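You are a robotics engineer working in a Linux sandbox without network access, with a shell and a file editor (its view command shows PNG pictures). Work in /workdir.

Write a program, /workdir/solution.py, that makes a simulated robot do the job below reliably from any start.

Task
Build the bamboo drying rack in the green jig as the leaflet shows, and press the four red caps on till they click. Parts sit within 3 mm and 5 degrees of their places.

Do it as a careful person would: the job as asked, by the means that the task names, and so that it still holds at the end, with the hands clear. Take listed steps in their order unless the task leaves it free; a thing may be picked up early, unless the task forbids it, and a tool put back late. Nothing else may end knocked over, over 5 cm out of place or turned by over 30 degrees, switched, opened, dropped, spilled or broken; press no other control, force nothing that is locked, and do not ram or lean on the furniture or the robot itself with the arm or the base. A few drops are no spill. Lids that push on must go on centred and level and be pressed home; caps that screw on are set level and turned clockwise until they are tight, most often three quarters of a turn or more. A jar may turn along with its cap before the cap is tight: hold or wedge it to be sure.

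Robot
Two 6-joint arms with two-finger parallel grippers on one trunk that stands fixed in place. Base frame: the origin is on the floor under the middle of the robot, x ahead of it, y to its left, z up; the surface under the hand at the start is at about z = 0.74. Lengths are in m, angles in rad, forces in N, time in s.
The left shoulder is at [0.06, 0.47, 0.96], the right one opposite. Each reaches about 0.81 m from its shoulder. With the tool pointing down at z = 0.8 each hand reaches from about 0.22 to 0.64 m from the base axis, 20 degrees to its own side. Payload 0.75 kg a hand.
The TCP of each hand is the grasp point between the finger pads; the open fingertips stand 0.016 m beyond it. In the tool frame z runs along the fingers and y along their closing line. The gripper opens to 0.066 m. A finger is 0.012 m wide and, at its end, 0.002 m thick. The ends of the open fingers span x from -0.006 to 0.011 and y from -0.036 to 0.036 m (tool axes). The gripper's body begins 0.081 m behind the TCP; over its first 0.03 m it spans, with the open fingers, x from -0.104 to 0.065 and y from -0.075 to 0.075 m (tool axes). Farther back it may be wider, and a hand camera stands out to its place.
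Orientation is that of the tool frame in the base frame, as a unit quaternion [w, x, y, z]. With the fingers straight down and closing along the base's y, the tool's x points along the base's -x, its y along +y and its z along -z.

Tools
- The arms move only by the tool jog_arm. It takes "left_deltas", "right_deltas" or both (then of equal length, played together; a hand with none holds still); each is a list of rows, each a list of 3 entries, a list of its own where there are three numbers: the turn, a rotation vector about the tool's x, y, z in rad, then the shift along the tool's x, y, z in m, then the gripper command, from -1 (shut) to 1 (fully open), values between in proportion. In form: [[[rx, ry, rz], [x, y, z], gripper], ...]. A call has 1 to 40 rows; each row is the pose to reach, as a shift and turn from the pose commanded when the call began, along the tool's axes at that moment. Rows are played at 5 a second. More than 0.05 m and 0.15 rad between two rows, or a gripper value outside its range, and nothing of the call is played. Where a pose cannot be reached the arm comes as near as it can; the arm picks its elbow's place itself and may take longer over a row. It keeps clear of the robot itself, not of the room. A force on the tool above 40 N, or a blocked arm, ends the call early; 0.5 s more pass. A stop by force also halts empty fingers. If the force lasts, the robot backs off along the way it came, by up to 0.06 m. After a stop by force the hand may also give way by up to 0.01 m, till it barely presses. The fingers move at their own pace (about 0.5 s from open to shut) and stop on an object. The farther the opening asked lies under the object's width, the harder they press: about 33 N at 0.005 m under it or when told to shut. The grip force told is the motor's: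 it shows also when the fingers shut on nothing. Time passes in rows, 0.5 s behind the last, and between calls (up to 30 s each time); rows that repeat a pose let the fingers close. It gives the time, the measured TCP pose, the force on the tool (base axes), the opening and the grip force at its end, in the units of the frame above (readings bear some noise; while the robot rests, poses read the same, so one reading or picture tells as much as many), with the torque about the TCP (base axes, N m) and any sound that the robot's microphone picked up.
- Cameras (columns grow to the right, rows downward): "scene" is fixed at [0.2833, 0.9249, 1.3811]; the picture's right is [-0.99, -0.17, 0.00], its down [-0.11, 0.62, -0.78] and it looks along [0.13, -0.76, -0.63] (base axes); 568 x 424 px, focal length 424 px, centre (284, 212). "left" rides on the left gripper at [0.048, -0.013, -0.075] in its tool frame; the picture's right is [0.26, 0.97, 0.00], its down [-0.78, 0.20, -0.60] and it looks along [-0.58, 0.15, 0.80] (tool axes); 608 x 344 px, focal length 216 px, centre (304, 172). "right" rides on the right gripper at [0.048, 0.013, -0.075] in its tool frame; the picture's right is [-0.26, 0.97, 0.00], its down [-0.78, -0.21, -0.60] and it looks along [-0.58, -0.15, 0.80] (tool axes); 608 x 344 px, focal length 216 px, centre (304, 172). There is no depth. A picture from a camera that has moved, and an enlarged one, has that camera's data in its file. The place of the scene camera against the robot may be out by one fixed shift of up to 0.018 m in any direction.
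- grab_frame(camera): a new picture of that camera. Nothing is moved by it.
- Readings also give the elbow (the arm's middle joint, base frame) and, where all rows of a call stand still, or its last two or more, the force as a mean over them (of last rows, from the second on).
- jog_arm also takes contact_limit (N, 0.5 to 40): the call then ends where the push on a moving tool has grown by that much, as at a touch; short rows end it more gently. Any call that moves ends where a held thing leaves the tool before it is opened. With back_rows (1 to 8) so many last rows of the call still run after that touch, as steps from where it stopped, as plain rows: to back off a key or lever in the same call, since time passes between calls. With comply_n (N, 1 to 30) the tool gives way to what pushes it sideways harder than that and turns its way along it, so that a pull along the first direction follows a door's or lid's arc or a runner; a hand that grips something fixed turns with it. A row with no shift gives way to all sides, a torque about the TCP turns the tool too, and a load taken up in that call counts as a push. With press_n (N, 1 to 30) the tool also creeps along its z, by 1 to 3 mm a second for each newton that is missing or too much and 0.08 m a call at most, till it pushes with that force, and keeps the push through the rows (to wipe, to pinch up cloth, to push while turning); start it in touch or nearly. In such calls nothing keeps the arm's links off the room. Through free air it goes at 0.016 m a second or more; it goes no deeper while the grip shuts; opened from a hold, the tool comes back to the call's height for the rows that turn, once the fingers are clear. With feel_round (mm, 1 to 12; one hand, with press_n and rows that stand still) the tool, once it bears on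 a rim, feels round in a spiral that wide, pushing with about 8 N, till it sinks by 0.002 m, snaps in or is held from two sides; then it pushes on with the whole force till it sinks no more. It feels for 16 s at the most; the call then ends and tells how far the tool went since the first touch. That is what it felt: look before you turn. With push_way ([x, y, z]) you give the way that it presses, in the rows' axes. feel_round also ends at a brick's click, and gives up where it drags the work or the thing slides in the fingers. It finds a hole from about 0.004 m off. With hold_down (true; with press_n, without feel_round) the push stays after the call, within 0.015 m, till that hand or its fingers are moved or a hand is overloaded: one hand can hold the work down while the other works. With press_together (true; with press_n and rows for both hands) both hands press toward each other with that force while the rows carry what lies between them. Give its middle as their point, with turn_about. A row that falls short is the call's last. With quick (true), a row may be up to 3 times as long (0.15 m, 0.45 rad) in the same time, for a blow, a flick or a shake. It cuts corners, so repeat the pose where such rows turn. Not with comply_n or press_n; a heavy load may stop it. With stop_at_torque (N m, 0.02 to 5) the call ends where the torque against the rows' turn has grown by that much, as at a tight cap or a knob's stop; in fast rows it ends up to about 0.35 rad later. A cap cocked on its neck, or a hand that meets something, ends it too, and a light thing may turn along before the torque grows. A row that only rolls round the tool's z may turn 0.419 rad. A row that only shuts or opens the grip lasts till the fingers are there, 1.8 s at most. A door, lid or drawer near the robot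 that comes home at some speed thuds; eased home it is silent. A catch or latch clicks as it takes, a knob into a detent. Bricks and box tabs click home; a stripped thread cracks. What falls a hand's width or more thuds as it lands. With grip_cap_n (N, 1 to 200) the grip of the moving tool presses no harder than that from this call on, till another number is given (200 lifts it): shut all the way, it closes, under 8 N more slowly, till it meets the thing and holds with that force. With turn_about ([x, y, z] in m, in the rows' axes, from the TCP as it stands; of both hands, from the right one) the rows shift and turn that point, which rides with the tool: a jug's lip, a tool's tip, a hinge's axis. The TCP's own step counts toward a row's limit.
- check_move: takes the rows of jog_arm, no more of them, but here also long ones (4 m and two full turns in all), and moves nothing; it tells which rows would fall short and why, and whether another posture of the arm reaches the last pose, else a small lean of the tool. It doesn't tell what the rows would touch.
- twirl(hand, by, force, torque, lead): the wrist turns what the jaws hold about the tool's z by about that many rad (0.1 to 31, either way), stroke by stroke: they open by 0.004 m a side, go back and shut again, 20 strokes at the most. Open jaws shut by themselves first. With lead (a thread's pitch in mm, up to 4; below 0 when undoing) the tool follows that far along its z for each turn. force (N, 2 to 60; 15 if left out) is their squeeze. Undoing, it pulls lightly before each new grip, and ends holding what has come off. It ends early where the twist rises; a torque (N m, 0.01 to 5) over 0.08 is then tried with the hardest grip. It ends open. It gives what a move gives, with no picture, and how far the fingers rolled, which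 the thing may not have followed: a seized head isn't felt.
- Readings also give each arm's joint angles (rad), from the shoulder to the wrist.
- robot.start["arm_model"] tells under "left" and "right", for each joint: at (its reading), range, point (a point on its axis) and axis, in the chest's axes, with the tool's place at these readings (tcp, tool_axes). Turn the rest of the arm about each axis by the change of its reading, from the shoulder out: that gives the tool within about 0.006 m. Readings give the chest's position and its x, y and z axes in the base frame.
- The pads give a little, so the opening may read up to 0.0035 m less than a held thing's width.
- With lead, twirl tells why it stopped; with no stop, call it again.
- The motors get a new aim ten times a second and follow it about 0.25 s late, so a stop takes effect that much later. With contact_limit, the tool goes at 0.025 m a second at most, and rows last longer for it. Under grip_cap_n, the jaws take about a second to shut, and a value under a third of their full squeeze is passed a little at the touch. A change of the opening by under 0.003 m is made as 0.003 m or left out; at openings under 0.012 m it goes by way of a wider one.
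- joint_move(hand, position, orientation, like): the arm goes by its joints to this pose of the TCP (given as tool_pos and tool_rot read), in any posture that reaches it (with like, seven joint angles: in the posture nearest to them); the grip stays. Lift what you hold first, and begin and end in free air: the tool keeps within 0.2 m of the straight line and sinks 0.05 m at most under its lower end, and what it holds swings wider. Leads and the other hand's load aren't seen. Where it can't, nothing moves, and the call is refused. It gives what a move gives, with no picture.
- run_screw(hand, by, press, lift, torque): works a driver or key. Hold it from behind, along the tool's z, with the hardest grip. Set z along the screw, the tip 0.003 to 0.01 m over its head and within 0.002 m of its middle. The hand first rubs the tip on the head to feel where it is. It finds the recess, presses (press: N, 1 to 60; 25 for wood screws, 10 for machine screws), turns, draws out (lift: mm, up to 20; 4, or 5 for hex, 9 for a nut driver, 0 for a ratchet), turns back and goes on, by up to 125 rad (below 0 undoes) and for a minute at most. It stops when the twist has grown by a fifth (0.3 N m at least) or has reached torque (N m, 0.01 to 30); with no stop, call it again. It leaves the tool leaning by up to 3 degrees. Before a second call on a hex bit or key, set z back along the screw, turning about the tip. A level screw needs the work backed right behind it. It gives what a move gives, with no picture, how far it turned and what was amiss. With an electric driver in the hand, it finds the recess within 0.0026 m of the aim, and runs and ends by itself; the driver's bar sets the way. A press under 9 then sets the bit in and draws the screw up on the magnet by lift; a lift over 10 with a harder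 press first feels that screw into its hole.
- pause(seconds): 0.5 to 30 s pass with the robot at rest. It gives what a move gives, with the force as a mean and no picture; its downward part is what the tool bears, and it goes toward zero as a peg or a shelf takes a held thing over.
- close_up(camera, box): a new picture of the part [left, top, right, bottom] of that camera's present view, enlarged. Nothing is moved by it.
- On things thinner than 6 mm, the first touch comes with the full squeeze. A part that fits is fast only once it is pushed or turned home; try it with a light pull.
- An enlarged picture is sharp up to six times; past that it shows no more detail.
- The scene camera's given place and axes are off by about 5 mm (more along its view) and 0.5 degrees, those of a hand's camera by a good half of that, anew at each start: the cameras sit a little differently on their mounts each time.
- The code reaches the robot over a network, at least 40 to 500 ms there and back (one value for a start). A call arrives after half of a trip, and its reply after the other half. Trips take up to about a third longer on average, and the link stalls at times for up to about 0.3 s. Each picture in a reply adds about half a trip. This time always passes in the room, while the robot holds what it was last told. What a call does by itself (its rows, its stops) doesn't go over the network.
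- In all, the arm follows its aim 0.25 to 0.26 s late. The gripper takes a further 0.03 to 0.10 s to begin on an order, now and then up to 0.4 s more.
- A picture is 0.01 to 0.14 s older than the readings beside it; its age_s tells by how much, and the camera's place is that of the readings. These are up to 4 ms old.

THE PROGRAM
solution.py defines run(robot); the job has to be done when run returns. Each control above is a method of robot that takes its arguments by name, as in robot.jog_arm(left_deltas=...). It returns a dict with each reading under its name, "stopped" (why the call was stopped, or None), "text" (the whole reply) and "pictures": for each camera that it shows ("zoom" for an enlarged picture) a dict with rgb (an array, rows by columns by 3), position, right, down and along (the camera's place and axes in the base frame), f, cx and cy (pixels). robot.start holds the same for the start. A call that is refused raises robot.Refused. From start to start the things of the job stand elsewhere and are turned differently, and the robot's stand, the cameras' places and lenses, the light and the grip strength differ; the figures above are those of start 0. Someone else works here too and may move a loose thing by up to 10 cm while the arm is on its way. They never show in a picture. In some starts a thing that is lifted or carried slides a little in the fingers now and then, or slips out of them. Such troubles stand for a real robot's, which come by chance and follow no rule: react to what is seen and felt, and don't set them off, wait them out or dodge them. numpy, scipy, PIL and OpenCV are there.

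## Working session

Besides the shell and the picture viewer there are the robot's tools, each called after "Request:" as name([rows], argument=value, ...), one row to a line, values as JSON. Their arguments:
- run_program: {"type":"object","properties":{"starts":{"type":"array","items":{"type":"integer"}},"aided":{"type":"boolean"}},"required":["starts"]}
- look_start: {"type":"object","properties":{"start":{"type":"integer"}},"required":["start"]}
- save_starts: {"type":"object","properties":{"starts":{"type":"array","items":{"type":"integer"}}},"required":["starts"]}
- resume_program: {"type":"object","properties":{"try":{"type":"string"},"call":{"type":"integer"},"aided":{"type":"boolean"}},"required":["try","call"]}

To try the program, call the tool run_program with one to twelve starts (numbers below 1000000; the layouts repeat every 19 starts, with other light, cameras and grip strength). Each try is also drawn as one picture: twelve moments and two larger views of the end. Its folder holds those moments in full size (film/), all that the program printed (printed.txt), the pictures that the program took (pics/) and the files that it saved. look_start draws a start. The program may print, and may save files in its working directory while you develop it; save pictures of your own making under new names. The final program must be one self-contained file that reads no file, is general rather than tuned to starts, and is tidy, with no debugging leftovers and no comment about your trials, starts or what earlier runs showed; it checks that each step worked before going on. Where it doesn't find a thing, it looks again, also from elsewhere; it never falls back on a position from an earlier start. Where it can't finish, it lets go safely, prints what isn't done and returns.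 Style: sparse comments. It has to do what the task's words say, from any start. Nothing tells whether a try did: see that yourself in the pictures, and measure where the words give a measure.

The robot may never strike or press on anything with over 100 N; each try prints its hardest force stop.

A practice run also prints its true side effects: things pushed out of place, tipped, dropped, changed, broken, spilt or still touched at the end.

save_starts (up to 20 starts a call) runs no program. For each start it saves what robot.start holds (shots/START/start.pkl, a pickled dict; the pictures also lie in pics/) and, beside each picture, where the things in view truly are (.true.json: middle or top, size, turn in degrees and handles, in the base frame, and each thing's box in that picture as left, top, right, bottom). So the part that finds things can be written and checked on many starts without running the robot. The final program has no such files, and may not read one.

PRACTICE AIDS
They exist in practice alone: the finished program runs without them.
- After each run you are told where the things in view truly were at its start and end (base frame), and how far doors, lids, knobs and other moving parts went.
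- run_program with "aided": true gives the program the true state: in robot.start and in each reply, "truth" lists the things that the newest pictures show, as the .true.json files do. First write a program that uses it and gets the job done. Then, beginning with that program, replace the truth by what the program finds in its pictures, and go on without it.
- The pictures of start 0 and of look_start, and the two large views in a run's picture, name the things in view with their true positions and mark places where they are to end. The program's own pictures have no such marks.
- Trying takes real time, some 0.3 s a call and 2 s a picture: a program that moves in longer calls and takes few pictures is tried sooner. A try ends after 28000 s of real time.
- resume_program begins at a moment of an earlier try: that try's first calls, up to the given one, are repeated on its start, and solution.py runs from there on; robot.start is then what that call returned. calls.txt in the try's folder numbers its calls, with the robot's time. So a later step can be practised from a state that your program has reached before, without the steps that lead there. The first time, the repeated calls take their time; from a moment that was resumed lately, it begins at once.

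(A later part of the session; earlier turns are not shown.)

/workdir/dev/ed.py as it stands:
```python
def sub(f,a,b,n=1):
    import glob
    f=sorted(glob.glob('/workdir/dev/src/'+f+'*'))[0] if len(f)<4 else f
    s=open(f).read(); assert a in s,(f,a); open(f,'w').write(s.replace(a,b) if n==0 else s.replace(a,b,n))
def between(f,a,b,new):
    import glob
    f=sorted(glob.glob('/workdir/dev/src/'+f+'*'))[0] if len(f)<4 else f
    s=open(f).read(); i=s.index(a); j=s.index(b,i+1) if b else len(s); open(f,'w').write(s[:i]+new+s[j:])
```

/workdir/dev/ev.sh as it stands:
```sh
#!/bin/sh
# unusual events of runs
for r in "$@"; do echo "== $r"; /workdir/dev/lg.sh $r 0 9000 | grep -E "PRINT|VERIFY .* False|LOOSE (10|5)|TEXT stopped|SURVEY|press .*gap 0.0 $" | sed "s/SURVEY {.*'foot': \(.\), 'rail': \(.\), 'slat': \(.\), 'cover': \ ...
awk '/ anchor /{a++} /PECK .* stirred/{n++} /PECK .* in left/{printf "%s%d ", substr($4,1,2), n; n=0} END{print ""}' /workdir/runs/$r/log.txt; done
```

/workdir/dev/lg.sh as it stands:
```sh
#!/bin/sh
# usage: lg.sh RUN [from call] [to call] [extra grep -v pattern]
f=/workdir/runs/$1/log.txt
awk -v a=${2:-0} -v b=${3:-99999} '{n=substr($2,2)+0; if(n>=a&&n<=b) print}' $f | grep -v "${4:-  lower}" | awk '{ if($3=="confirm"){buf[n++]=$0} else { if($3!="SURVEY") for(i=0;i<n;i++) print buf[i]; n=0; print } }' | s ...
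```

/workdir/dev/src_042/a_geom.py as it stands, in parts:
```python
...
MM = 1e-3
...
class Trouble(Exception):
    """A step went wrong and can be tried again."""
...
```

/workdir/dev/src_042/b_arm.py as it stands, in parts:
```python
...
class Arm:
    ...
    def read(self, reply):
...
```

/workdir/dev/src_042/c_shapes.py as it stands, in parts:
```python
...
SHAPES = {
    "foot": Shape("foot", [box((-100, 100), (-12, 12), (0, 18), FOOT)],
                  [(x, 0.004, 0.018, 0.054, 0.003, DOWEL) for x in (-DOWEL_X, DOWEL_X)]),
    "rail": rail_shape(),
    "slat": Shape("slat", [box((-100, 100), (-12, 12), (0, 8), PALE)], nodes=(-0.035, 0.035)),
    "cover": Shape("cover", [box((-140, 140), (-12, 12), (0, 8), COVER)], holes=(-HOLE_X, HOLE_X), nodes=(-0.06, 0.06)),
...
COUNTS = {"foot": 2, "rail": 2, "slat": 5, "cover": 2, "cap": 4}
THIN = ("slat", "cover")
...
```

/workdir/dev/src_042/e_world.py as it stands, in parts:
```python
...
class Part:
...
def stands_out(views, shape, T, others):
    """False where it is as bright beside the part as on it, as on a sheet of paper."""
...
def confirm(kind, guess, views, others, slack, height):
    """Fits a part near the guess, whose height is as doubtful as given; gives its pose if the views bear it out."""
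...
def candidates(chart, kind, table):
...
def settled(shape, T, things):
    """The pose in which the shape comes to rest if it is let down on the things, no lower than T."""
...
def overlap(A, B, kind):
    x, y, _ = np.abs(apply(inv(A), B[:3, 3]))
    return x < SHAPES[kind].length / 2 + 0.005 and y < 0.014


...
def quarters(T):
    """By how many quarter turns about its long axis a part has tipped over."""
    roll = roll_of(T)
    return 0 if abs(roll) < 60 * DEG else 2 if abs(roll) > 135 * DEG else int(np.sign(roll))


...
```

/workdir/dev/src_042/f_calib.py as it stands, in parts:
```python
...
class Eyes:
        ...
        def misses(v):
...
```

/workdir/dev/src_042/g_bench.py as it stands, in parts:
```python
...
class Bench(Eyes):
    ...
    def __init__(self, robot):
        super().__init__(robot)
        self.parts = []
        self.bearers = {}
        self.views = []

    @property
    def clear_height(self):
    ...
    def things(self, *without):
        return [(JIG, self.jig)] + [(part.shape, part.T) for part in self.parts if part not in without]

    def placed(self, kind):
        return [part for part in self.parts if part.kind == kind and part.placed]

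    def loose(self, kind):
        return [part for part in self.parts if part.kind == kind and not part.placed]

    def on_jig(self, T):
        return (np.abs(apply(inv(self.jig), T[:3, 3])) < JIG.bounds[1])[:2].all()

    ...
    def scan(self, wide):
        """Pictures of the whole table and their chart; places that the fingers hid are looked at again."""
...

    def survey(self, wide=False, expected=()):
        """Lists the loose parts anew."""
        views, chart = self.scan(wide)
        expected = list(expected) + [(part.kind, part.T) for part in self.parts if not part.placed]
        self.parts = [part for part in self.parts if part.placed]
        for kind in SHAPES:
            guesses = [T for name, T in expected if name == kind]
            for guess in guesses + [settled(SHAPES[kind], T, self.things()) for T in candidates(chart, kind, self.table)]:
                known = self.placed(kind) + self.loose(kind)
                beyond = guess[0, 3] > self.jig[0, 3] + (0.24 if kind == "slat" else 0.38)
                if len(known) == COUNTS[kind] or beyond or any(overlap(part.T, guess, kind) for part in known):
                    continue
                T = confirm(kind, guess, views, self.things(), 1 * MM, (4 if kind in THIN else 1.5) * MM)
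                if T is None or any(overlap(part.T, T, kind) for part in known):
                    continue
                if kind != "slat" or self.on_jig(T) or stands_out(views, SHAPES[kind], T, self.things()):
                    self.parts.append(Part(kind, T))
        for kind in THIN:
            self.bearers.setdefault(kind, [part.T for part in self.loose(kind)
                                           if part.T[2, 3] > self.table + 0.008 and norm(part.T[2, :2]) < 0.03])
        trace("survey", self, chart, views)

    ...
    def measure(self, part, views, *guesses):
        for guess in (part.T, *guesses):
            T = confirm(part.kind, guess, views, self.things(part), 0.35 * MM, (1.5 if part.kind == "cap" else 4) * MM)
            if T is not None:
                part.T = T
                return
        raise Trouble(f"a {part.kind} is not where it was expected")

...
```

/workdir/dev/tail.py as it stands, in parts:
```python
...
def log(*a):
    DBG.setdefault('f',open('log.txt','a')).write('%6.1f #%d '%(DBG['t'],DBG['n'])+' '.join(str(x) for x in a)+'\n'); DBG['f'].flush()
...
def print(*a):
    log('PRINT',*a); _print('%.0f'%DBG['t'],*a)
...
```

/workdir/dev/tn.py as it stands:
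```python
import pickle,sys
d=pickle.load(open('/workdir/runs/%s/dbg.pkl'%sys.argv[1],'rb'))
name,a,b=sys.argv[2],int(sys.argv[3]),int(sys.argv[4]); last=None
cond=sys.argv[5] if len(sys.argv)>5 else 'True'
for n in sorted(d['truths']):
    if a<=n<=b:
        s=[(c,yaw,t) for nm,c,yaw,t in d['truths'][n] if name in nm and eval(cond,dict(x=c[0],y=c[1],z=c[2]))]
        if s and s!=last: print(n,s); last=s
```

Request:
run_program(starts=[25,60,61,62], aided=true)

```text
start 25: the program ran to its end; ended at 1491 s after 1085 calls; force stops 0; side effects: none; picture: runs/042_start25/film.png
truly, at the start (base frame, m): dowelled foot middle [0.51, 0.135, 0.767], turned 10.0 degrees; notched rail middle [0.394, 0.366, 0.748], turned 0.0 degrees; green cover strip middle [0.415, 0.469, 0.756], turned 1.0 degrees; dowelled foot middle [0.601, 0.266, 0.767], turned 165.0 degrees; notched rail middle [0.383, 0.418, 0.748], turned 1.0 degrees; green cover strip middle [0.419, 0.538, 0.756], turned 11.0 degrees; bamboo slat middle [0.399, -0.028, 0.754], turned -3.0 degrees; bamboo slat middle [0.36, -0.077, 0.756], turned -2.0 degrees; bamboo slat middle [0.469, -0.154, 0.752], turned 3.0 degrees; bamboo slat middle [0.359, -0.216, 0.756], turned -1.0 degrees; bamboo slat middle [0.438, -0.287, 0.752], turned -4.0 degrees; dowel cap middle [0.619, -0.077, 0.749], turned 89.0 degrees; dowel cap middle [0.492, -0.225, 0.749], turned -139.0 degrees; dowel cap middle [0.61, 0.075, 0.749], turned -43.0 degrees; dowel cap middle [0.627, -0.026, 0.749], turned 143.0 degrees; red cracker pack middle [0.31, -0.375, 0.75], turned -2.0 degrees
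truly, at the end (base frame, m): dowelled foot middle [0.359, 0.042, 0.779], turned 90.0 degrees; notched rail middle [0.285, 0.165, 0.778], turned -90.0 degrees; green cover strip middle [0.285, 0.165, 0.79], turned -90.0 degrees; dowelled foot middle [0.359, 0.287, 0.779], turned -90.0 degrees; notched rail middle [0.434, 0.164, 0.778], turned -90.0 degrees; green cover strip middle [0.434, 0.164, 0.79], turned -90.0 degrees; bamboo slat middle [0.36, 0.248, 0.782], turned 0.0 degrees; bamboo slat middle [0.359, 0.206, 0.782], turned 0.0 degrees; bamboo slat middle [0.36, 0.164, 0.782], turned 0.0 degrees; bamboo slat middle [0.36, 0.122, 0.782], turned 180.0 degrees; bamboo slat middle [0.359, 0.08, 0.782], turned 0.0 degrees; dowel cap middle [0.284, 0.042, 0.803], turned 120.0 degrees; dowel cap middle [0.434, 0.042, 0.803], turned -137.0 degrees; dowel cap middle [0.434, 0.287, 0.803], turned 6.0 degrees; dowel cap middle [0.284, 0.287, 0.803], turned -121.0 degrees; yellow cracker pack middle [0.31, -0.465, 0.75], turned 2.0 degrees
178 Trouble: a cap has been moved.
756 Trouble: the left arm stopped.
cpu 115

start 60: the program ran to its end; ended at 2112 s after 1269 calls; force stops 0; side effects: none; picture: runs/042_start60/film.png
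truly, at the start (base frame, m): dowelled foot middle [0.596, 0.17, 0.767], turned 180.0 degrees; notched rail middle [0.474, 0.316, 0.748], turned -7.0 degrees; green cover strip middle [0.436, 0.432, 0.756], turned 4.0 degrees; dowelled foot middle [0.61, -0.051, 0.767], turned 34.0 degrees; notched rail middle [0.405, 0.377, 0.748], turned 1.0 degrees; green cover strip middle [0.404, 0.532, 0.744], turned 0.0 degrees; bamboo slat middle [0.397, -0.097, 0.756], turned 2.0 degrees; bamboo slat middle [0.405, -0.146, 0.756], turned 0.0 degrees; bamboo slat middle [0.429, -0.201, 0.756], turned -5.0 degrees; bamboo slat middle [0.392, -0.266, 0.756], turned -1.0 degrees; bamboo slat middle [0.405, -0.308, 0.756], turned 0.0 degrees; dowel cap middle [0.533, -0.328, 0.749], turned -180.0 degrees; dowel cap middle [0.327, -0.367, 0.749], turned -70.0 degrees; dowel cap middle [0.571, -0.195, 0.749], turned 135.0 degrees; dowel cap middle [0.427, -0.351, 0.749], turned 98.0 degrees; red cracker pack middle [0.36, -0.425, 0.75], turned -2.0 degrees
truly, at the end (base frame, m): dowelled foot middle [0.411, -0.006, 0.779], turned -90.0 degrees; notched rail middle [0.336, 0.115, 0.778], turned -90.0 degrees; green cover strip middle [0.485, 0.115, 0.79], turned -90.0 degrees; dowelled foot middle [0.411, 0.236, 0.779], turned 90.0 degrees; notched rail middle [0.485, 0.115, 0.778], turned -90.0 degrees; green cover strip middle [0.336, 0.115, 0.79], turned -90.0 degrees; bamboo slat middle [0.411, 0.199, 0.782], turned 0.0 degrees; bamboo slat middle [0.41, 0.157, 0.782], turned 0.0 degrees; bamboo slat middle [0.411, 0.115, 0.782], turned 0.0 degrees; bamboo slat middle [0.412, 0.073, 0.782], turned 180.0 degrees; bamboo slat middle [0.41, 0.031, 0.782], turned 0.0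 degrees; dowel cap middle [0.486, -0.006, 0.803], turned -176.0 degrees; dowel cap middle [0.336, -0.006, 0.803], turned -89.0 degrees; dowel cap middle [0.486, 0.237, 0.803], turned -180.0 degrees; dowel cap middle [0.336, 0.236, 0.803], turned -175.0 degrees; yellow cracker pack middle [0.36, -0.515, 0.75], turned 2.0 degrees
462 Trouble: a rail has been moved.
cpu 142

start 61: the program ran to its end; ended at 1973 s after 1243 calls; force stops 0; side effects: none; picture: runs/042_start61/film.png
truly, at the start (base frame, m): dowelled foot middle [0.622, 0.372, 0.767], turned -3.0 degrees; notched rail middle [0.477, 0.518, 0.748], turned 7.0 degrees; green cover strip middle [0.469, 0.644, 0.756], turned 0.0 degrees; dowelled foot middle [0.602, 0.133, 0.767], turned 6.0 degrees; notched rail middle [0.447, 0.585, 0.748], turned -1.0 degrees; green cover strip middle [0.435, 0.693, 0.756], turned 0.0 degrees; bamboo slat middle [0.397, 0.1, 0.756], turned -1.0 degrees; bamboo slat middle [0.38, 0.057, 0.756], turned 0.0 degrees; bamboo slat middle [0.421, 0.005, 0.756], turned -5.0 degrees; bamboo slat middle [0.387, -0.063, 0.756], turned -2.0 degrees; bamboo slat middle [0.397, -0.124, 0.756], turned 2.0 degrees; dowel cap middle [0.533, 0.082, 0.749], turned -139.0 degrees; dowel cap middle [0.583, -0.139, 0.749], turned -25.0 degrees; dowel cap middle [0.561, 0.295, 0.749], turned -66.0 degrees; dowel cap middle [0.602, -0.017, 0.749], turned 176.0 degrees; red cracker pack middle [0.36, -0.225, 0.75], turned -2.0 degrees
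truly, at the end (base frame, m): dowelled foot middle [0.41, 0.192, 0.779], turned 90.0 degrees; notched rail middle [0.484, 0.314, 0.778], turned -90.0 degrees; green cover strip middle [0.485, 0.314, 0.79], turned -90.0 degrees; dowelled foot middle [0.409, 0.437, 0.779], turned -90.0 degrees; notched rail middle [0.334, 0.315, 0.778], turned -90.0 degrees; green cover strip middle [0.334, 0.315, 0.79], turned 90.0 degrees; bamboo slat middle [0.41, 0.398, 0.782], turned 0.0 degrees; bamboo slat middle [0.409, 0.357, 0.782], turned 0.0 degrees; bamboo slat middle [0.41, 0.315, 0.782], turned 0.0 degrees; bamboo slat middle [0.41, 0.273, 0.782], turned 0.0 degrees; bamboo slat middle [0.41, 0.231, 0.782], turned 0.0 degrees; dowel cap middle [0.334, 0.437, 0.803], turned -79.0 degrees; dowel cap middle [0.335, 0.192, 0.803], turned 38.0 degrees; dowel cap middle [0.484, 0.437, 0.803], turned -20.0 degrees; dowel cap middle [0.485, 0.192, 0.803], turned 129.0 degrees; noodle cracker box right front ear middle [0.324, -0.466, 0.741], turned to -0.0 degrees (shut 90.0, open 0.0)
truly, parts that move: noodle cracker box right front ear turns from 90 (shut) to 0 (open) degrees: -0 at the start, -0 to -0 on the way, -0 at the end; noodle cracker box front wall turns from 90 (shut) to 0 (open) degrees: -0 at the start, -0 to -0 on the way, -0 at the end
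248 Trouble: a foot is not where it was expected.
342 Trouble: a foot is not where it was expected.
442 Trouble: a foot is not where it was expected.
1498 Trouble: a cover did not go in.
cpu 149

start 62: the program ran to its end; ended at 1670 s after 1197 calls; force stops 0; side effects: none; picture: runs/042_start62/film.png
truly, at the start (base frame, m): dowelled foot middle [0.589, 0.156, 0.767], turned -17.0 degrees; notched rail middle [0.444, 0.327, 0.748], turned 0.0 degrees; green cover strip middle [0.43, 0.44, 0.756], turned 2.0 degrees; dowelled foot middle [0.578, -0.11, 0.767], turned -10.0 degrees; notched rail middle [0.447, 0.371, 0.748], turned 0.0 degrees; green cover strip middle [0.402, 0.495, 0.756], turned 4.0 degrees; bamboo slat middle [0.423, -0.1, 0.756], turned 1.0 degrees; bamboo slat middle [0.403, -0.152, 0.756], turned 1.0 degrees; bamboo slat middle [0.404, -0.212, 0.756], turned 0.0 degrees; bamboo slat middle [0.414, -0.268, 0.756], turned 0.0 degrees; bamboo slat middle [0.435, -0.338, 0.753], turned 15.0 degrees; dowel cap middle [0.645, -0.111, 0.749], turned 174.0 degrees; dowel cap middle [0.392, -0.05, 0.749], turned 160.0 degrees; dowel cap middle [0.659, 0.112, 0.749], turned 101.0 degrees; dowel cap middle [0.62, -0.29, 0.749], turned -46.0 degrees; red cracker pack middle [0.36, -0.425, 0.75], turned -2.0 degrees
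truly, at the end (base frame, m): dowelled foot middle [0.41, 0.237, 0.779], turned 90.0 degrees; notched rail middle [0.335, 0.115, 0.778], turned -90.0 degrees; green cover strip middle [0.335, 0.115, 0.79], turned -90.0 degrees; dowelled foot middle [0.409, -0.008, 0.779], turned -90.0 degrees; notched rail middle [0.485, 0.115, 0.778], turned -90.0 degrees; green cover strip middle [0.484, 0.115, 0.79], turned -90.0 degrees; bamboo slat middle [0.409, 0.199, 0.782], turned 0.0 degrees; bamboo slat middle [0.41, 0.157, 0.782], turned 0.0 degrees; bamboo slat middle [0.409, 0.115, 0.782], turned 0.0 degrees; bamboo slat middle [0.408, 0.073, 0.782], turned -180.0 degrees; bamboo slat middle [0.409, 0.031, 0.782], turned 180.0 degrees; dowel cap middle [0.334, -0.008, 0.803], turned 178.0 degrees; dowel cap middle [0.335, 0.237, 0.803], turned -164.0 degrees; dowel cap middle [0.485, 0.237, 0.803], turned 151.0 degrees; yellow cracker pack middle [0.36, -0.515, 0.75], turned 2.0 degrees; red cracker pack middle [0.36, -0.425, 0.75], turned -2.0 degrees
857 Trouble: a slat has been moved.
1037 Trouble: the right arm stopped.
cpu 140
```

```bash
cd /workdir; dev/ev.sh 042_start25 042_start60 042_start61 042_start62
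```

```text
== 042_start25
#77 SURVEY 22524 | #94 PRINT Trouble: a cap has been moved. | #524 TEXT stopped in row 4 (left hand): the held thing left the tool;  | #524 PRINT Trouble: the left arm stopped. | #534 VERIFY slat False [1.9 0.1 0.4] yaw 0.2 | #558 SURVEY 00324 | #562 VERIFY slat False [1.9 -0.2 0.1] yaw 0.1 | 
ra1 ra2 sl1 sl1 sl1 sl2 sl1 co2 co2 ca3 ca4 ca2 ca2 
== 042_start60
#78 SURVEY 22524 | #120 VERIFY foot False [0.3 1. 5.6] yaw 1.7 | #186 LOOSE 5 fit 279 [1.5 6.4 -2.5] share 0.85 n 133 | #252 PRINT Trouble: a rail has been moved. | #286 SURVEY 02524 | #669 VERIFY slat False [2.5 -0.2 0.1] yaw -0.3 | #673 VERIFY slat False [2.4 -0.4 0.1] yaw -0.4 | #751 VERIFY slat False [-2.3 -0.6 0.1] yaw 179.5 | #756 VERIFY slat False [-2.3 -0.4 -0. ] yaw 179.6 | #853 VERIFY slat False [2.1 -0.6 0.5] yaw 179.4 | #1256 VERIFY slat False [2.2 0. 0.5] yaw 179.7 | 
ra1 ra9 sl1 sl2 sl1 sl1 sl4 co1 co2 ca2 ca2 ca2 ca2 
== 042_start61
#83 SURVEY 22524 | #130 PRINT Trouble: a foot is not where it was expected. | #168 SURVEY 12524 | #172 PRINT Trouble: a foot is not where it was expected. | #210 SURVEY 12524 | #214 PRINT Trouble: a foot is not where it was expected. | #252 SURVEY 12524 | #298 VERIFY foot False [0.1 1.4 2.2] yaw 179.6 | #302 VERIFY foot False [0.5 0.7 3. ] yaw 179.5 | #913 PRINT Trouble: a cover did not go in. | #966 SURVEY 00014 | 
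ra2 ra3 sl1 sl1 sl1 sl1 sl2 co1 co20 ca2 ca3 ca4 ca1 
== 042_start62
#84 SURVEY 22524 | #152 LOOSE 5 fit 203 [0.8 2. -5.7] share 1.00 n 132 | #404 VERIFY slat False [-1.1 -0.2 0.4] yaw -0.5 | #626 PRINT Trouble: a slat has been moved. | #667 SURVEY 00224 | #737 TEXT stopped in row 5 (right hand): the held thing left the tool;  | #737 PRINT Trouble: the right arm stopped. | #779 SURVEY 00124 | #1180 VERIFY slat False [-1. -0.2 0.3] yaw -0.1 | #1180 VERIFY slat False [-1.5 -0.3 0.1] yaw 180.0 | 
ra1 ra2 sl1 sl8 sl1 sl3 sl1 co2 co3 ca2 ca2 ca4 ca2 
```

View /workdir/runs/042_start62/film.png

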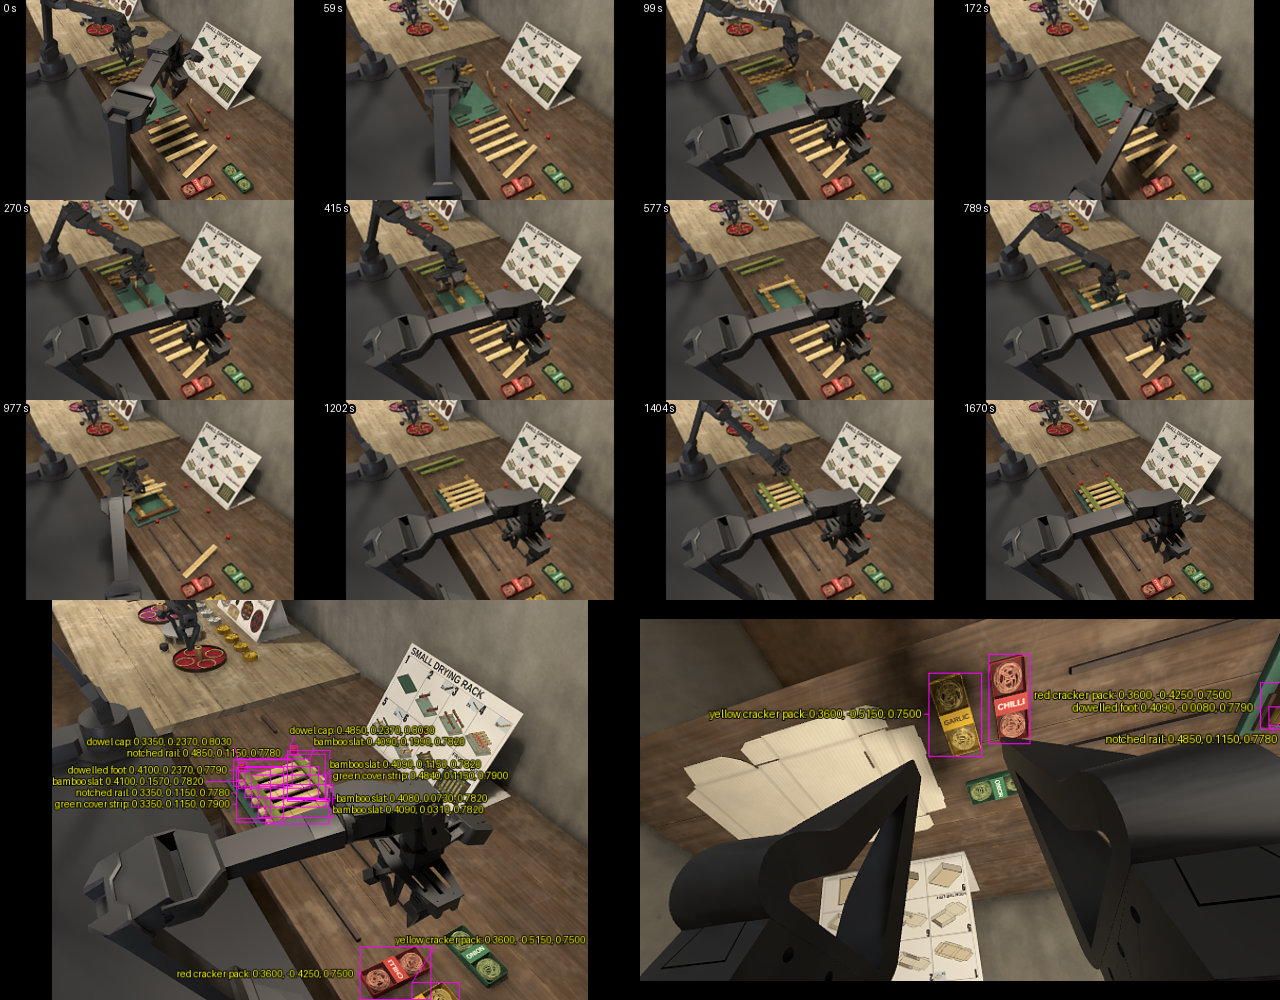

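```bash
cd /workdir; grep -c "heard: snap" runs/042_start*/log.txt; grep "heard" runs/042_start62/log.txt | grep TEXT | cut -c1-120; dev/lg.sh 042_start61 122 135; dev/lg.sh 042_start61 168 174;  dev/lg.sh 042_start61 252 310
```

```text
runs/042_start25/log.txt:13
runs/042_start60/log.txt:10
runs/042_start61/log.txt:12
runs/042_start62/log.txt:13
1409.7 #999 TEXT None ["left joints allow a turn about the tool's z of: [4.712, -1.222]", 'heard: snap']
1488.5 #1066 TEXT None ["left joints allow a turn about the tool's z of: [2.967, -3.142]", 'heard: snap']
1547.8 #1117 TEXT None ["right joints allow a turn about the tool's z of: [2.967, -3.142]", 'heard: snap']
1595.8 #1166 TEXT None ["right joints allow a turn about the tool's z of: [1.745, -4.363]", 'heard: snap']
#126 confirm foot fit 146 [410.3 190.8 751.7] yaw 0.4 roll 0.1 pitch 0.1 share 0.80 shown 1.00 colour 0.56
#126 VERIFY foot True [-0.3 -0.8 0.1] yaw 0.1 roll -0.0 pitch 0.0
#130 confirm foot fit 157 [478.2 783.8 739.7] yaw 0.2 roll -87.1 pitch 0.0 share 0.55 shown 1.00 colour 0.19
#130 PRINT Trouble: a foot is not where it was expected.
#168 confirm foot fit 174 [409.5 431.8 747.9] yaw 0.3 roll 0.5 pitch -0.0 share 0.09 shown 1.00 colour 0.00
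#168 confirm foot fit 187 [476.8 780.2 750.5] yaw 0.2 roll -85.5 pitch 0.3 share 0.77 shown 1.00 colour 0.55
#168 confirm rail fit 190 [446.8 584.3 740.1] yaw -1.1 roll -0.1 pitch 0.1 share 0.92 shown 1.00 colour 0.80
#168 confirm rail fit 194 [476.8 516.9 740.7] yaw 7.4 roll -0.2 pitch 0.2 share 0.96 shown 0.97 colour 0.80
#168 confirm slat fit 195 [422.1 3.4 751.6] yaw -4.5 roll 0.0 pitch -0.2 share 1.00 shown 0.97 colour 0.99
#168 confirm slat fit 196 [387.5 -64.5 753. ] yaw -1.3 roll -0.1 pitch -0.0 share 0.99 shown 1.00 colour 0.96
#168 confirm slat fit 198 [398.6 98. 750.3] yaw -0.5 roll 0.0 pitch -0.1 share 0.98 shown 1.00 colour 0.99
#168 confirm slat fit 199 [381. 55.8 751.7] yaw 0.4 roll 0.6 pitch -0.1 share 0.97 shown 0.82 colour 0.98
#168 confirm slat fit 200 [397.8 -126.1 752.7] yaw 1.8 roll 0.1 pitch -0.1 share 0.93 shown 1.00 colour 0.75
#168 confirm cover fit 205 [469.4 642.8 753.8] yaw 0.3 roll 0.0 pitch 0.1 share 1.00 shown 0.97 colour 0.95
#168 confirm cover fit 206 [434.8 692.3 753.7] yaw 0.2 roll 0.1 pitch 0.1 share 0.97 shown 1.00 colour 0.96
#168 confirm cap fit 207 [584.1 -140.5 739.4] yaw -0.3 roll -0.0 pitch 0.0 share 0.98 shown 1.00 colour 0.97
#168 hollow 200 196
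#168 hollow 157 157
#168 confirm cap fit 208 [561.9 294.4 738.9] yaw -24.4 roll 0.0 pitch 0.0 share 0.94 shown 1.00 colour 0.97
#168 hollow 227 228
#168 hollow 209 206
#168 confirm cap fit 210 [532.1 79.9 740.5] yaw -4.1 roll -0.0 pitch 0.0 share 1.00 shown 1.00 colour 0.97
#168 hollow 180 182
#168 hollow 220 216
#168 confirm cap fit 211 [602. -18.2 740.4] yaw -0.3 roll -0.0 pitch 0.0 share 0.99 shown 1.00 colour 0.96
#168 hollow 210 206
#168 hollow 204 202
#168 SURVEY {'foot': 1, 'rail': 2, 'slat': 5, 'cover': 2, 'cap': 4}
#172 confirm foot fit 216 [495.2 785.1 747.6] yaw 0.2 roll -104.9 pitch -0.2 share 0.59 shown 1.00 colour 0.30
#172 PRINT Trouble: a foot is not where it was expected.
#252 confirm foot fit 287 [410.6 433.4 748.5] yaw -1.3 roll 0.5 pitch -0.1 share 0.08 shown 1.00 colour 0.00
#252 confirm foot fit 298 [477.2 780.3 750.2] yaw 0.3 roll -87.4 pitch 0.1 share 0.78 shown 1.00 colour 0.54
#252 confirm foot fit 307 [452.2 792.7 737.9] yaw 0.5 roll 14.8 pitch -0.3 share 0.70 shown 1.00 colour 0.59
#252 confirm foot fit 310 [604.2 132. 737.7] yaw -84.1 roll 1.5 pitch 0.1 share 0.85 shown 0.95 colour 0.95
#252 confirm rail fit 317 [447. 584.3 740.1] yaw -1.1 roll -0.1 pitch 0.2 share 0.92 shown 1.00 colour 0.80
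#252 confirm rail fit 321 [476.9 517. 740.9] yaw 7.5 roll -0.2 pitch 0.2 share 0.96 shown 0.97 colour 0.81
#252 confirm slat fit 322 [422.1 3.5 751.7] yaw -4.5 roll 0.0 pitch -0.3 share 1.00 shown 0.97 colour 0.99
#252 confirm slat fit 323 [387.5 -64.4 753. ] yaw -1.3 roll -0.1 pitch -0.1 share 0.99 shown 1.00 colour 0.98
#252 confirm slat fit 325 [398.7 98.1 750.1] yaw -0.5 roll 0.0 pitch -0.2 share 0.99 shown 1.00 colour 0.97
#252 confirm slat fit 326 [381.1 55.9 751.6] yaw 0.4 roll 0.8 pitch -0.1 share 0.98 shown 0.82 colour 0.99
#252 confirm slat fit 327 [397.8 -126. 752.9] yaw 1.7 roll 0.1 pitch -0.1 share 0.93 shown 1.00 colour 0.72
#252 confirm cover fit 332 [469.5 642.9 753.6] yaw 0.3 roll 0.0 pitch 0.1 share 0.99 shown 0.97 colour 0.95
#252 confirm cover fit 333 [435. 692.2 753.4] yaw 0.2 roll 0.1 pitch 0.1 share 0.95 shown 1.00 colour 0.96
#252 confirm cap fit 334 [584. -140.5 739.4] yaw -1.7 roll -0.0 pitch 0.0 share 0.99 shown 1.00 colour 0.97
#252 hollow 190 184
#252 hollow 155 156
#252 confirm cap fit 335 [561.2 294.2 738.9] yaw -20.2 roll 0.0 pitch 0.0 share 0.90 shown 1.00 colour 0.97
#252 hollow 226 226
#252 hollow 220 216
#252 confirm cap fit 337 [531.5 79.3 741.3] yaw -4.6 roll -0.0 pitch 0.0 share 0.99 shown 1.00 colour 0.97
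#252 hollow 192 195
#252 hollow 210 206
#252 confirm cap fit 338 [601.6 -18.3 740.7] yaw -2.9 roll -0.0 pitch 0.0 share 0.99 shown 1.00 colour 0.96
#252 hollow 202 198
#252 hollow 215 212
#252 SURVEY {'foot': 1, 'rail': 2, 'slat': 5, 'cover': 2, 'cap': 4}
#256 confirm foot fit 340 [604. 132. 737.6] yaw -83.9 roll 0.1 pitch 0.0 share 0.80 shown 1.00 colour 0.35
#256 WAY direct foot [604. 132. 737.6] yaw -83.9 roll 0.1 pitch 0.0 left cost 3.8 lean 20 at [-25.1 0. 20.1] open 0.044 -> [410. 435.4 751.3] yaw -179.8 roll 0.0 pitch 0.
#259 pregrasp fit 346 [-1.1 0.8 1. ] mm [1.2 0.1 -0. ] deg share 0.77 shown 0.00 colour 0.96
#271 pregrasp fit 369 [0.3 0.2 1.1] mm [0.5 -0. -0.1] deg share 0.72 shown 0.00 colour 0.88
#271 slid 0.72/94 > 0.68/135 @-69 fit 382
#272 picked foot gap 23.0
#276 in_hand fit 392 [0.2 0.1 0.4] mm [0.7 -0.2 0.3] deg share 0.94 n 66
#278 in_hand fit 393 [0.3 0. 0.1] mm [0.5 -0. 0.2] deg share 0.93 n 80
#278 anchor [-0. 0.2 0.9] mm [0. -0. 0.1] deg
#287 slide [-1.8 -3.2 -1. ] [-0.2 0.1 -0.2] lag 0.3 F [-7.4 -0.2 1.7]
#288 slide [1.4 -1.2 -0.7] [0.6 -0.1 -0.8] lag 1.7 F [0.9 -6.3 10.8]
#289 slide [1.8 -0.2 0.5] [0.4 -0.2 -0.7] lag 3.8 F [-1.7 -4.6 13. ]
#290 slide [2.6 1.2 0.7] [-0.2 -0.3 -0.7] lag 3.7 F [4.8 0.9 8.6]
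#291 seated foot [-2.7 -1.4 0.5] yaw -0.7 roll 0.2 pitch -0.3 lag -1.1
#298 confirm foot fit 401 [410.2 436.8 753.6] yaw 179.8 roll -14.7 pitch -0.0 share 0.75 shown 1.00 colour 0.44
#298 VERIFY foot False [0.1 1.4 2.2] yaw 179.6 roll -14.7 pitch -0.0
#302 confirm foot fit 411 [410.6 436.1 754.4] yaw 179.7 roll -14.0 pitch -0.1 share 0.74 shown 1.00 colour 0.41
#302 VERIFY foot False [0.5 0.7 3. ] yaw 179.5 roll -14.0 pitch -0.1
#302 WAY relay foot [410.6 436.1 754.4] yaw 179.7 roll -14.0 pitch -0.1 left cost 0.0 lean 0 at [0. 0. 19.] open 0.044 -> [410.3 363.4 751.3] yaw 165.2 roll 0.0 pitch 0.0
#304 pregrasp fit 415 [0.3 -1.6 -0. ] mm [-1.1 -0. -0.1] deg share 0.86 shown 0.00 colour 1.00
#304 slid 0.86/152 > 0.68/191 @-44 fit 422
```

```bash
cd /workdir; python dev/show.py 042_start61 187 157 401 411; python - <<'E'
import re
for l in open('/workdir/runs/042_start61/log.txt'):
    if re.search(r'#(83|210) confirm foot',l): print(l.strip()[:170])
E
python dev/tn.py 042_start61 "dowelled foot" 295 305; dev/lg.sh 042_start61 304 360 | grep -v "slid \|in_hand\|try "
```

```text
161.2 #83 confirm foot fit 48 [624.1 371.5 737.5] yaw -92.7 roll 1.3 pitch -0.1 share 0.77 shown 0.95 colour 0.77
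161.2 #83 confirm foot fit 62 [476.7 780.  750.4] yaw 0.2 roll -85.5 pitch 0.2 share 0.76 shown 1.00 colour 0.51
425.9 #210 confirm foot fit 237 [411.5 433.9 752.5] yaw -0.4 roll -11.9 pitch 0.9 share 0.09 shown 1.00 colour 0.00
425.9 #210 confirm foot fit 244 [476.5 780.3 750. ] yaw 0.3 roll -86.1 pitch -0.1 share 0.75 shown 1.00 colour 0.54
295 [([0.41, 0.192, 0.779], 90.0, 0), ([0.41, 0.431, 0.781], -90.0, 15)]
#304 pregrasp fit 415 [0.3 -1.6 -0. ] mm [-1.1 -0. -0.1] deg share 0.86 shown 0.00 colour 1.00
#315 pregrasp fit 438 [-0.2 0.4 -0.4] mm [-0.8 0.1 -0. ] deg share 0.89 shown 0.00 colour 1.00
#316 picked foot gap 23.0
#338 confirm foot fit 441 [408.4 359.6 750.8] yaw 166.1 roll 0.4 pitch 0.2 share 0.79 shown 1.00 colour 0.60
#338 WAY direct foot [408.4 359.6 750.8] yaw 166.1 roll 0.4 pitch 0.2 left cost 0.0 lean 0 at [0. 0. 19.] open 0.044 -> [410. 435.4 751.3] yaw -179.8 roll 0.0 pitch 0.0
#340 pregrasp fit 448 [-0.4 0.1 -0.5] mm [-0.4 0.1 0. ] deg share 0.82 shown 0.00 colour 0.99
#352 pregrasp fit 471 [-0.3 -0.2 -0.3] mm [-0.3 0.1 -0.1] deg share 0.83 shown 0.00 colour 0.99
#353 picked foot gap 23.0
#359 anchor [-0.9 0.3 0.3] mm [-0. -0. -0.] deg
```

View /workdir/pics/a.png

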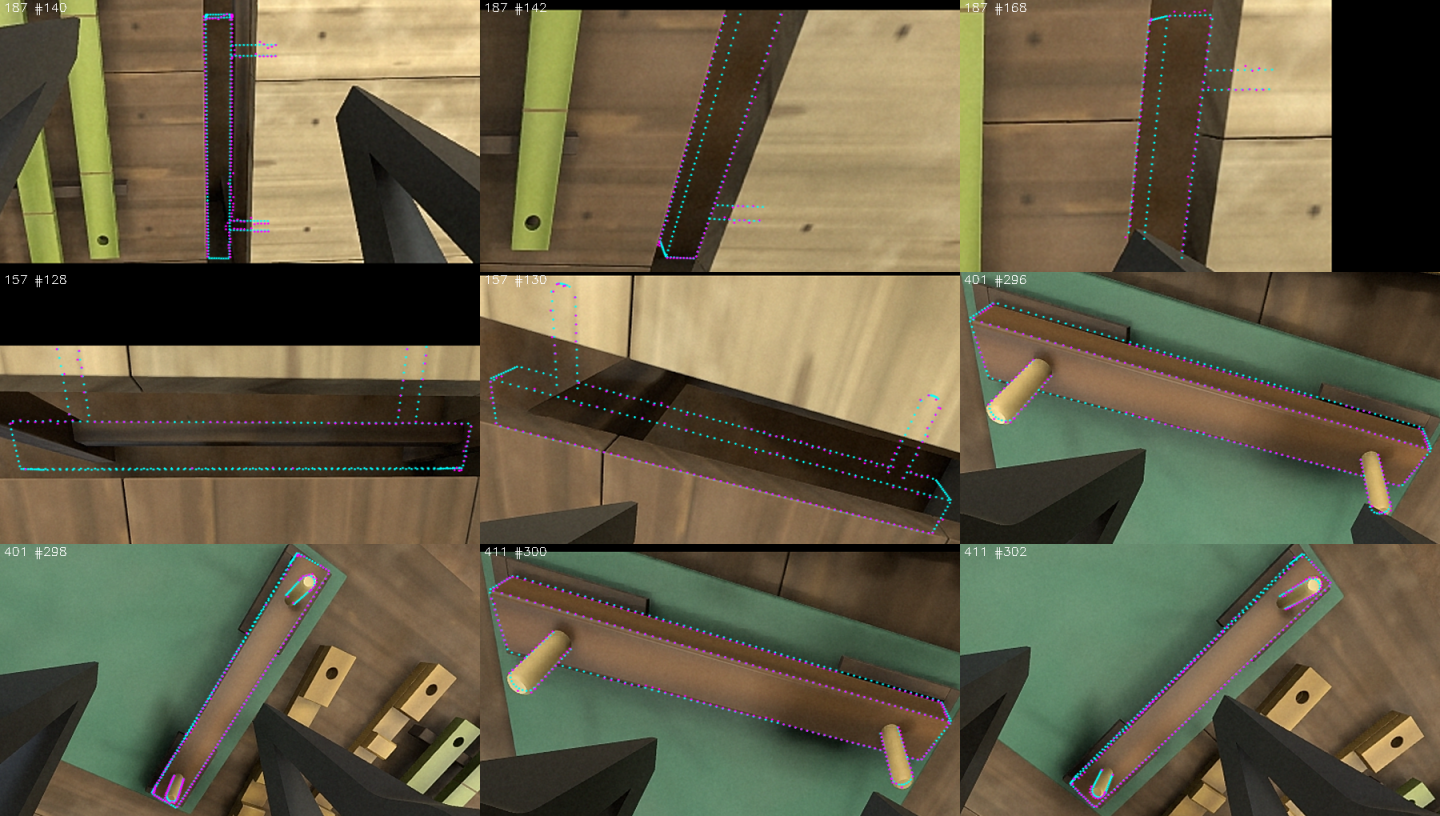

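```bash
cd /workdir; dev/lg.sh 042_start61 835 915 | grep -v "slid \|   try " | cut -c1-140 | head -70; python dev/tn.py 042_start61 "green cover strip" 850 915 | cut -c1-150 | head -20
```

```text
#835 picked cover gap 22.8
#839 in_hand fit 728 [-0.3 0.3 0.4] mm [0. -0.1 0.3] deg share 0.98 n 103
#841 in_hand fit 729 [-0.3 0.3 0.4] mm [0. -0.1 0.3] deg share 0.98 n 102
#841 anchor [-0.2 0.3 0. ] mm [-0.1 -0. 0. ] deg
#849 PECK cover stirred left 0.3
#850 PECK cover stirred left 0.3
#851 PECK cover stirred left 0.2
#852 PECK cover stirred left 0.2
#853 PECK cover stirred left 0.1
#854 PECK cover stirred left -0.5
#855 PECK cover stirred left -0.7
#864 in_hand fit 731 [-0.5 0.3 1.1] mm [0.1 0.3 0.1] deg share 0.97 n 101
#864 anchor [0.6 0.3 0.4] mm [-0. 0. 0.] deg
#872 PECK cover stirred left -0.6
#873 PECK cover stirred left -0.6
#874 PECK cover stirred left -0.6
#875 PECK cover stirred left -0.7
#876 PECK cover stirred left -0.7
#877 PECK cover stirred left -1.2
#878 PECK cover stirred left -0.9
#888 in_hand fit 733 [-0.6 0.3 1.5] mm [0.1 0.7 0.1] deg share 0.98 n 102
#888 anchor [1. -0.2 0.3] mm [-0. 0.1 0. ] deg
#896 PECK cover stirred left -1.7
#897 PECK cover stirred left -3.8
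#898 in_hand fit 735 [-0.3 0.3 -0.1] mm [0.3 1.6 -0. ] deg share 0.90 n 93
#898 try 1 fit 736 [-0.9 0.3 1. ] mm [0.1 2.6 0.3] deg share 0.98 n 100
#898 LOOSE 1 fit 736 [-0.9 0.3 1. ] mm [0.1 2.6 0.3] deg share 0.98 n 100
#898 PECK cover high end left -0.2
#899 PECK cover stirred left -4.7
#900 in_hand fit 737 [-0.1 0.3 -0.2] mm [-0. 0.7 0.3] deg share 0.96 n 99
#900 PECK cover high end left -0.3
#901 PECK cover stirred left -6.8
#902 in_hand fit 738 [-0. 0.3 -0.7] mm [0.1 1.2 0.3] deg share 0.97 n 96
#902 PECK cover high end left -0.9
#913 PRINT Trouble: a cover did not go in.
850 [([0.485, 0.316, 0.79], -90.0, 0), ([0.333, 0.313, 0.81], -90.0, 1)]
852 [([0.485, 0.315, 0.79], -90.0, 0), ([0.333, 0.313, 0.81], -90.0, 1)]
853 [([0.485, 0.316, 0.79], -90.0, 0), ([0.334, 0.313, 0.81], -91.0, 1)]
854 [([0.485, 0.315, 0.79], -90.0, 0), ([0.333, 0.313, 0.81], -90.0, 1)]
855 [([0.486, 0.315, 0.79], -90.0, 0), ([0.335, 0.313, 0.81], -91.0, 1)]
856 [([0.485, 0.315, 0.79], -90.0, 0), ([0.334, 0.313, 0.81], -91.0, 1)]
857 [([0.485, 0.315, 0.79], -90.0, 0), ([0.333, 0.313, 0.811], -91.0, 2)]
858 [([0.485, 0.315, 0.79], -90.0, 0), ([0.333, 0.314, 0.811], -91.0, 2)]
859 [([0.485, 0.315, 0.79], -90.0, 0), ([0.333, 0.313, 0.812], -91.0, 2)]
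860 [([0.485, 0.315, 0.79], -90.0, 0), ([0.332, 0.314, 0.814], -91.0, 1)]
861 [([0.485, 0.315, 0.79], -90.0, 0), ([0.333, 0.314, 0.816], -90.0, 1)]
862 [([0.485, 0.315, 0.79], -90.0, 0), ([0.332, 0.313, 0.819], -90.0, 1)]
863 [([0.485, 0.315, 0.79], -90.0, 0), ([0.336, 0.311, 0.833], -90.0, 1)]
865 [([0.485, 0.315, 0.79], -90.0, 0), ([0.335, 0.311, 0.827], -90.0, 1)]
866 [([0.485, 0.315, 0.79], -90.0, 0), ([0.335, 0.313, 0.822], -90.0, 0)]
867 [([0.485, 0.315, 0.79], -90.0, 0), ([0.336, 0.313, 0.818], -90.0, 0)]
868 [([0.485, 0.315, 0.79], -90.0, 0), ([0.335, 0.313, 0.815], -90.0, 0)]
869 [([0.485, 0.315, 0.79], -90.0, 0), ([0.334, 0.314, 0.814], -90.0, 0)]
870 [([0.485, 0.315, 0.79], -90.0, 0), ([0.334, 0.313, 0.812], -90.0, 0)]
871 [([0.485, 0.315, 0.79], -90.0, 0), ([0.335, 0.313, 0.81], -90.0, 0)]
```

```bash
cd /workdir; python - <<'E'
exec(open('dev/ed.py').read())
between('g_','    def survey(self, wide=False, expected=()):','        for kind in THIN:\n            self.bearers','''    def misses(self, part):
        """How often a close look has not found such a part there."""
        return sum(kind == part.kind and overlap(T, part.T, kind) for kind, T in self.missed)

    def list_parts(self, kind, guesses, views, most_misses):
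        """Adds the parts that the views bear out; those that lie tipped, or where none was found before, come last."""
        def suspicion(part):
            return abs(quarters(part.T)) + 2 * self.misses(part)

        wanted = COUNTS[kind] - len(self.placed(kind))
        for guess in guesses:
            if sum(not suspicion(part) for part in self.loose(kind)) == wanted:
                break
            known = self.placed(kind) + self.loose(kind)
            beyond = guess[0, 3] > self.jig[0, 3] + (0.24 if kind == "slat" else 0.38)
            if beyond or any(overlap(part.T, guess, kind) for part in known):
                continue
            T = confirm(kind, guess, views, self.things(), 1 * MM, (4 if kind in THIN else 1.5) * MM)
            if T is None or any(overlap(part.T, T, kind) for part in known) or self.misses(Part(kind, T)) > most_misses:
                continue
            if kind != "slat" or self.on_jig(T) or stands_out(views, SHAPES[kind], T, self.things()):
                self.parts.append(Part(kind, T))
        for part in sorted(self.loose(kind), key=suspicion)[wanted:]:
            self.parts.remove(part)

    def survey(self, wide=False, expected=()):
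        """Lists the loose parts anew."""
        views, chart = self.scan(wide)
        expected = list(expected) + [(part.kind, part.T) for part in self.parts if not part.placed]
        self.parts = [part for part in self.parts if part.placed]
        for kind, shape in SHAPES.items():
            guesses = [T for name, T in expected if name == kind]
            guesses += [settled(shape, T, self.things()) for T in candidates(chart, kind, self.table)]
            self.list_parts(kind, guesses, views, np.inf if wide else 1)
''')
sub('g_',"        self.views = []\n","        self.views = []\n        self.missed = []\n")
sub('g_','''        raise Trouble(f"a {part.kind} is not where it was expected")''','''        self.missed.append((part.kind, part.T))
        raise Trouble(f"a {part.kind} is not where it was expected")''')
E
cat dev/ed.py; sed -n '/def misses(self, part)/,/def views_of/p' dev/src/g_bench.py | tail -22
```

```text
def sub(f,a,b,n=1):
    import glob
    f=sorted(glob.glob('/workdir/dev/src/'+f+'*'))[0] if len(f)<4 else f
    s=open(f).read(); assert a in s,(f,a); open(f,'w').write(s.replace(a,b) if n==0 else s.replace(a,b,n))
def between(f,a,b,new):
    import glob
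    f=sorted(glob.glob('/workdir/dev/src/'+f+'*'))[0] if len(f)<4 else f
    s=open(f).read(); i=s.index(a); j=s.index(b,i+1) if b else len(s); open(f,'w').write(s[:i]+new+s[j:])
            if T is None or any(overlap(part.T, T, kind) for part in known) or self.misses(Part(kind, T)) > most_misses:
                continue
            if kind != "slat" or self.on_jig(T) or stands_out(views, SHAPES[kind], T, self.things()):
                self.parts.append(Part(kind, T))
        for part in sorted(self.loose(kind), key=suspicion)[wanted:]:
            self.parts.remove(part)

    def survey(self, wide=False, expected=()):
        """Lists the loose parts anew."""
        views, chart = self.scan(wide)
        expected = list(expected) + [(part.kind, part.T) for part in self.parts if not part.placed]
        self.parts = [part for part in self.parts if part.placed]
        for kind, shape in SHAPES.items():
            guesses = [T for name, T in expected if name == kind]
            guesses += [settled(shape, T, self.things()) for T in candidates(chart, kind, self.table)]
            self.list_parts(kind, guesses, views, np.inf if wide else 1)
        for kind in THIN:
            self.bearers.setdefault(kind, [part.T for part in self.loose(kind)
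                                           if part.T[2, 3] > self.table + 0.008 and norm(part.T[2, :2]) < 0.03])
        trace("survey", self, chart, views)

    def views_of(self, arm, part, yaw=None):
```

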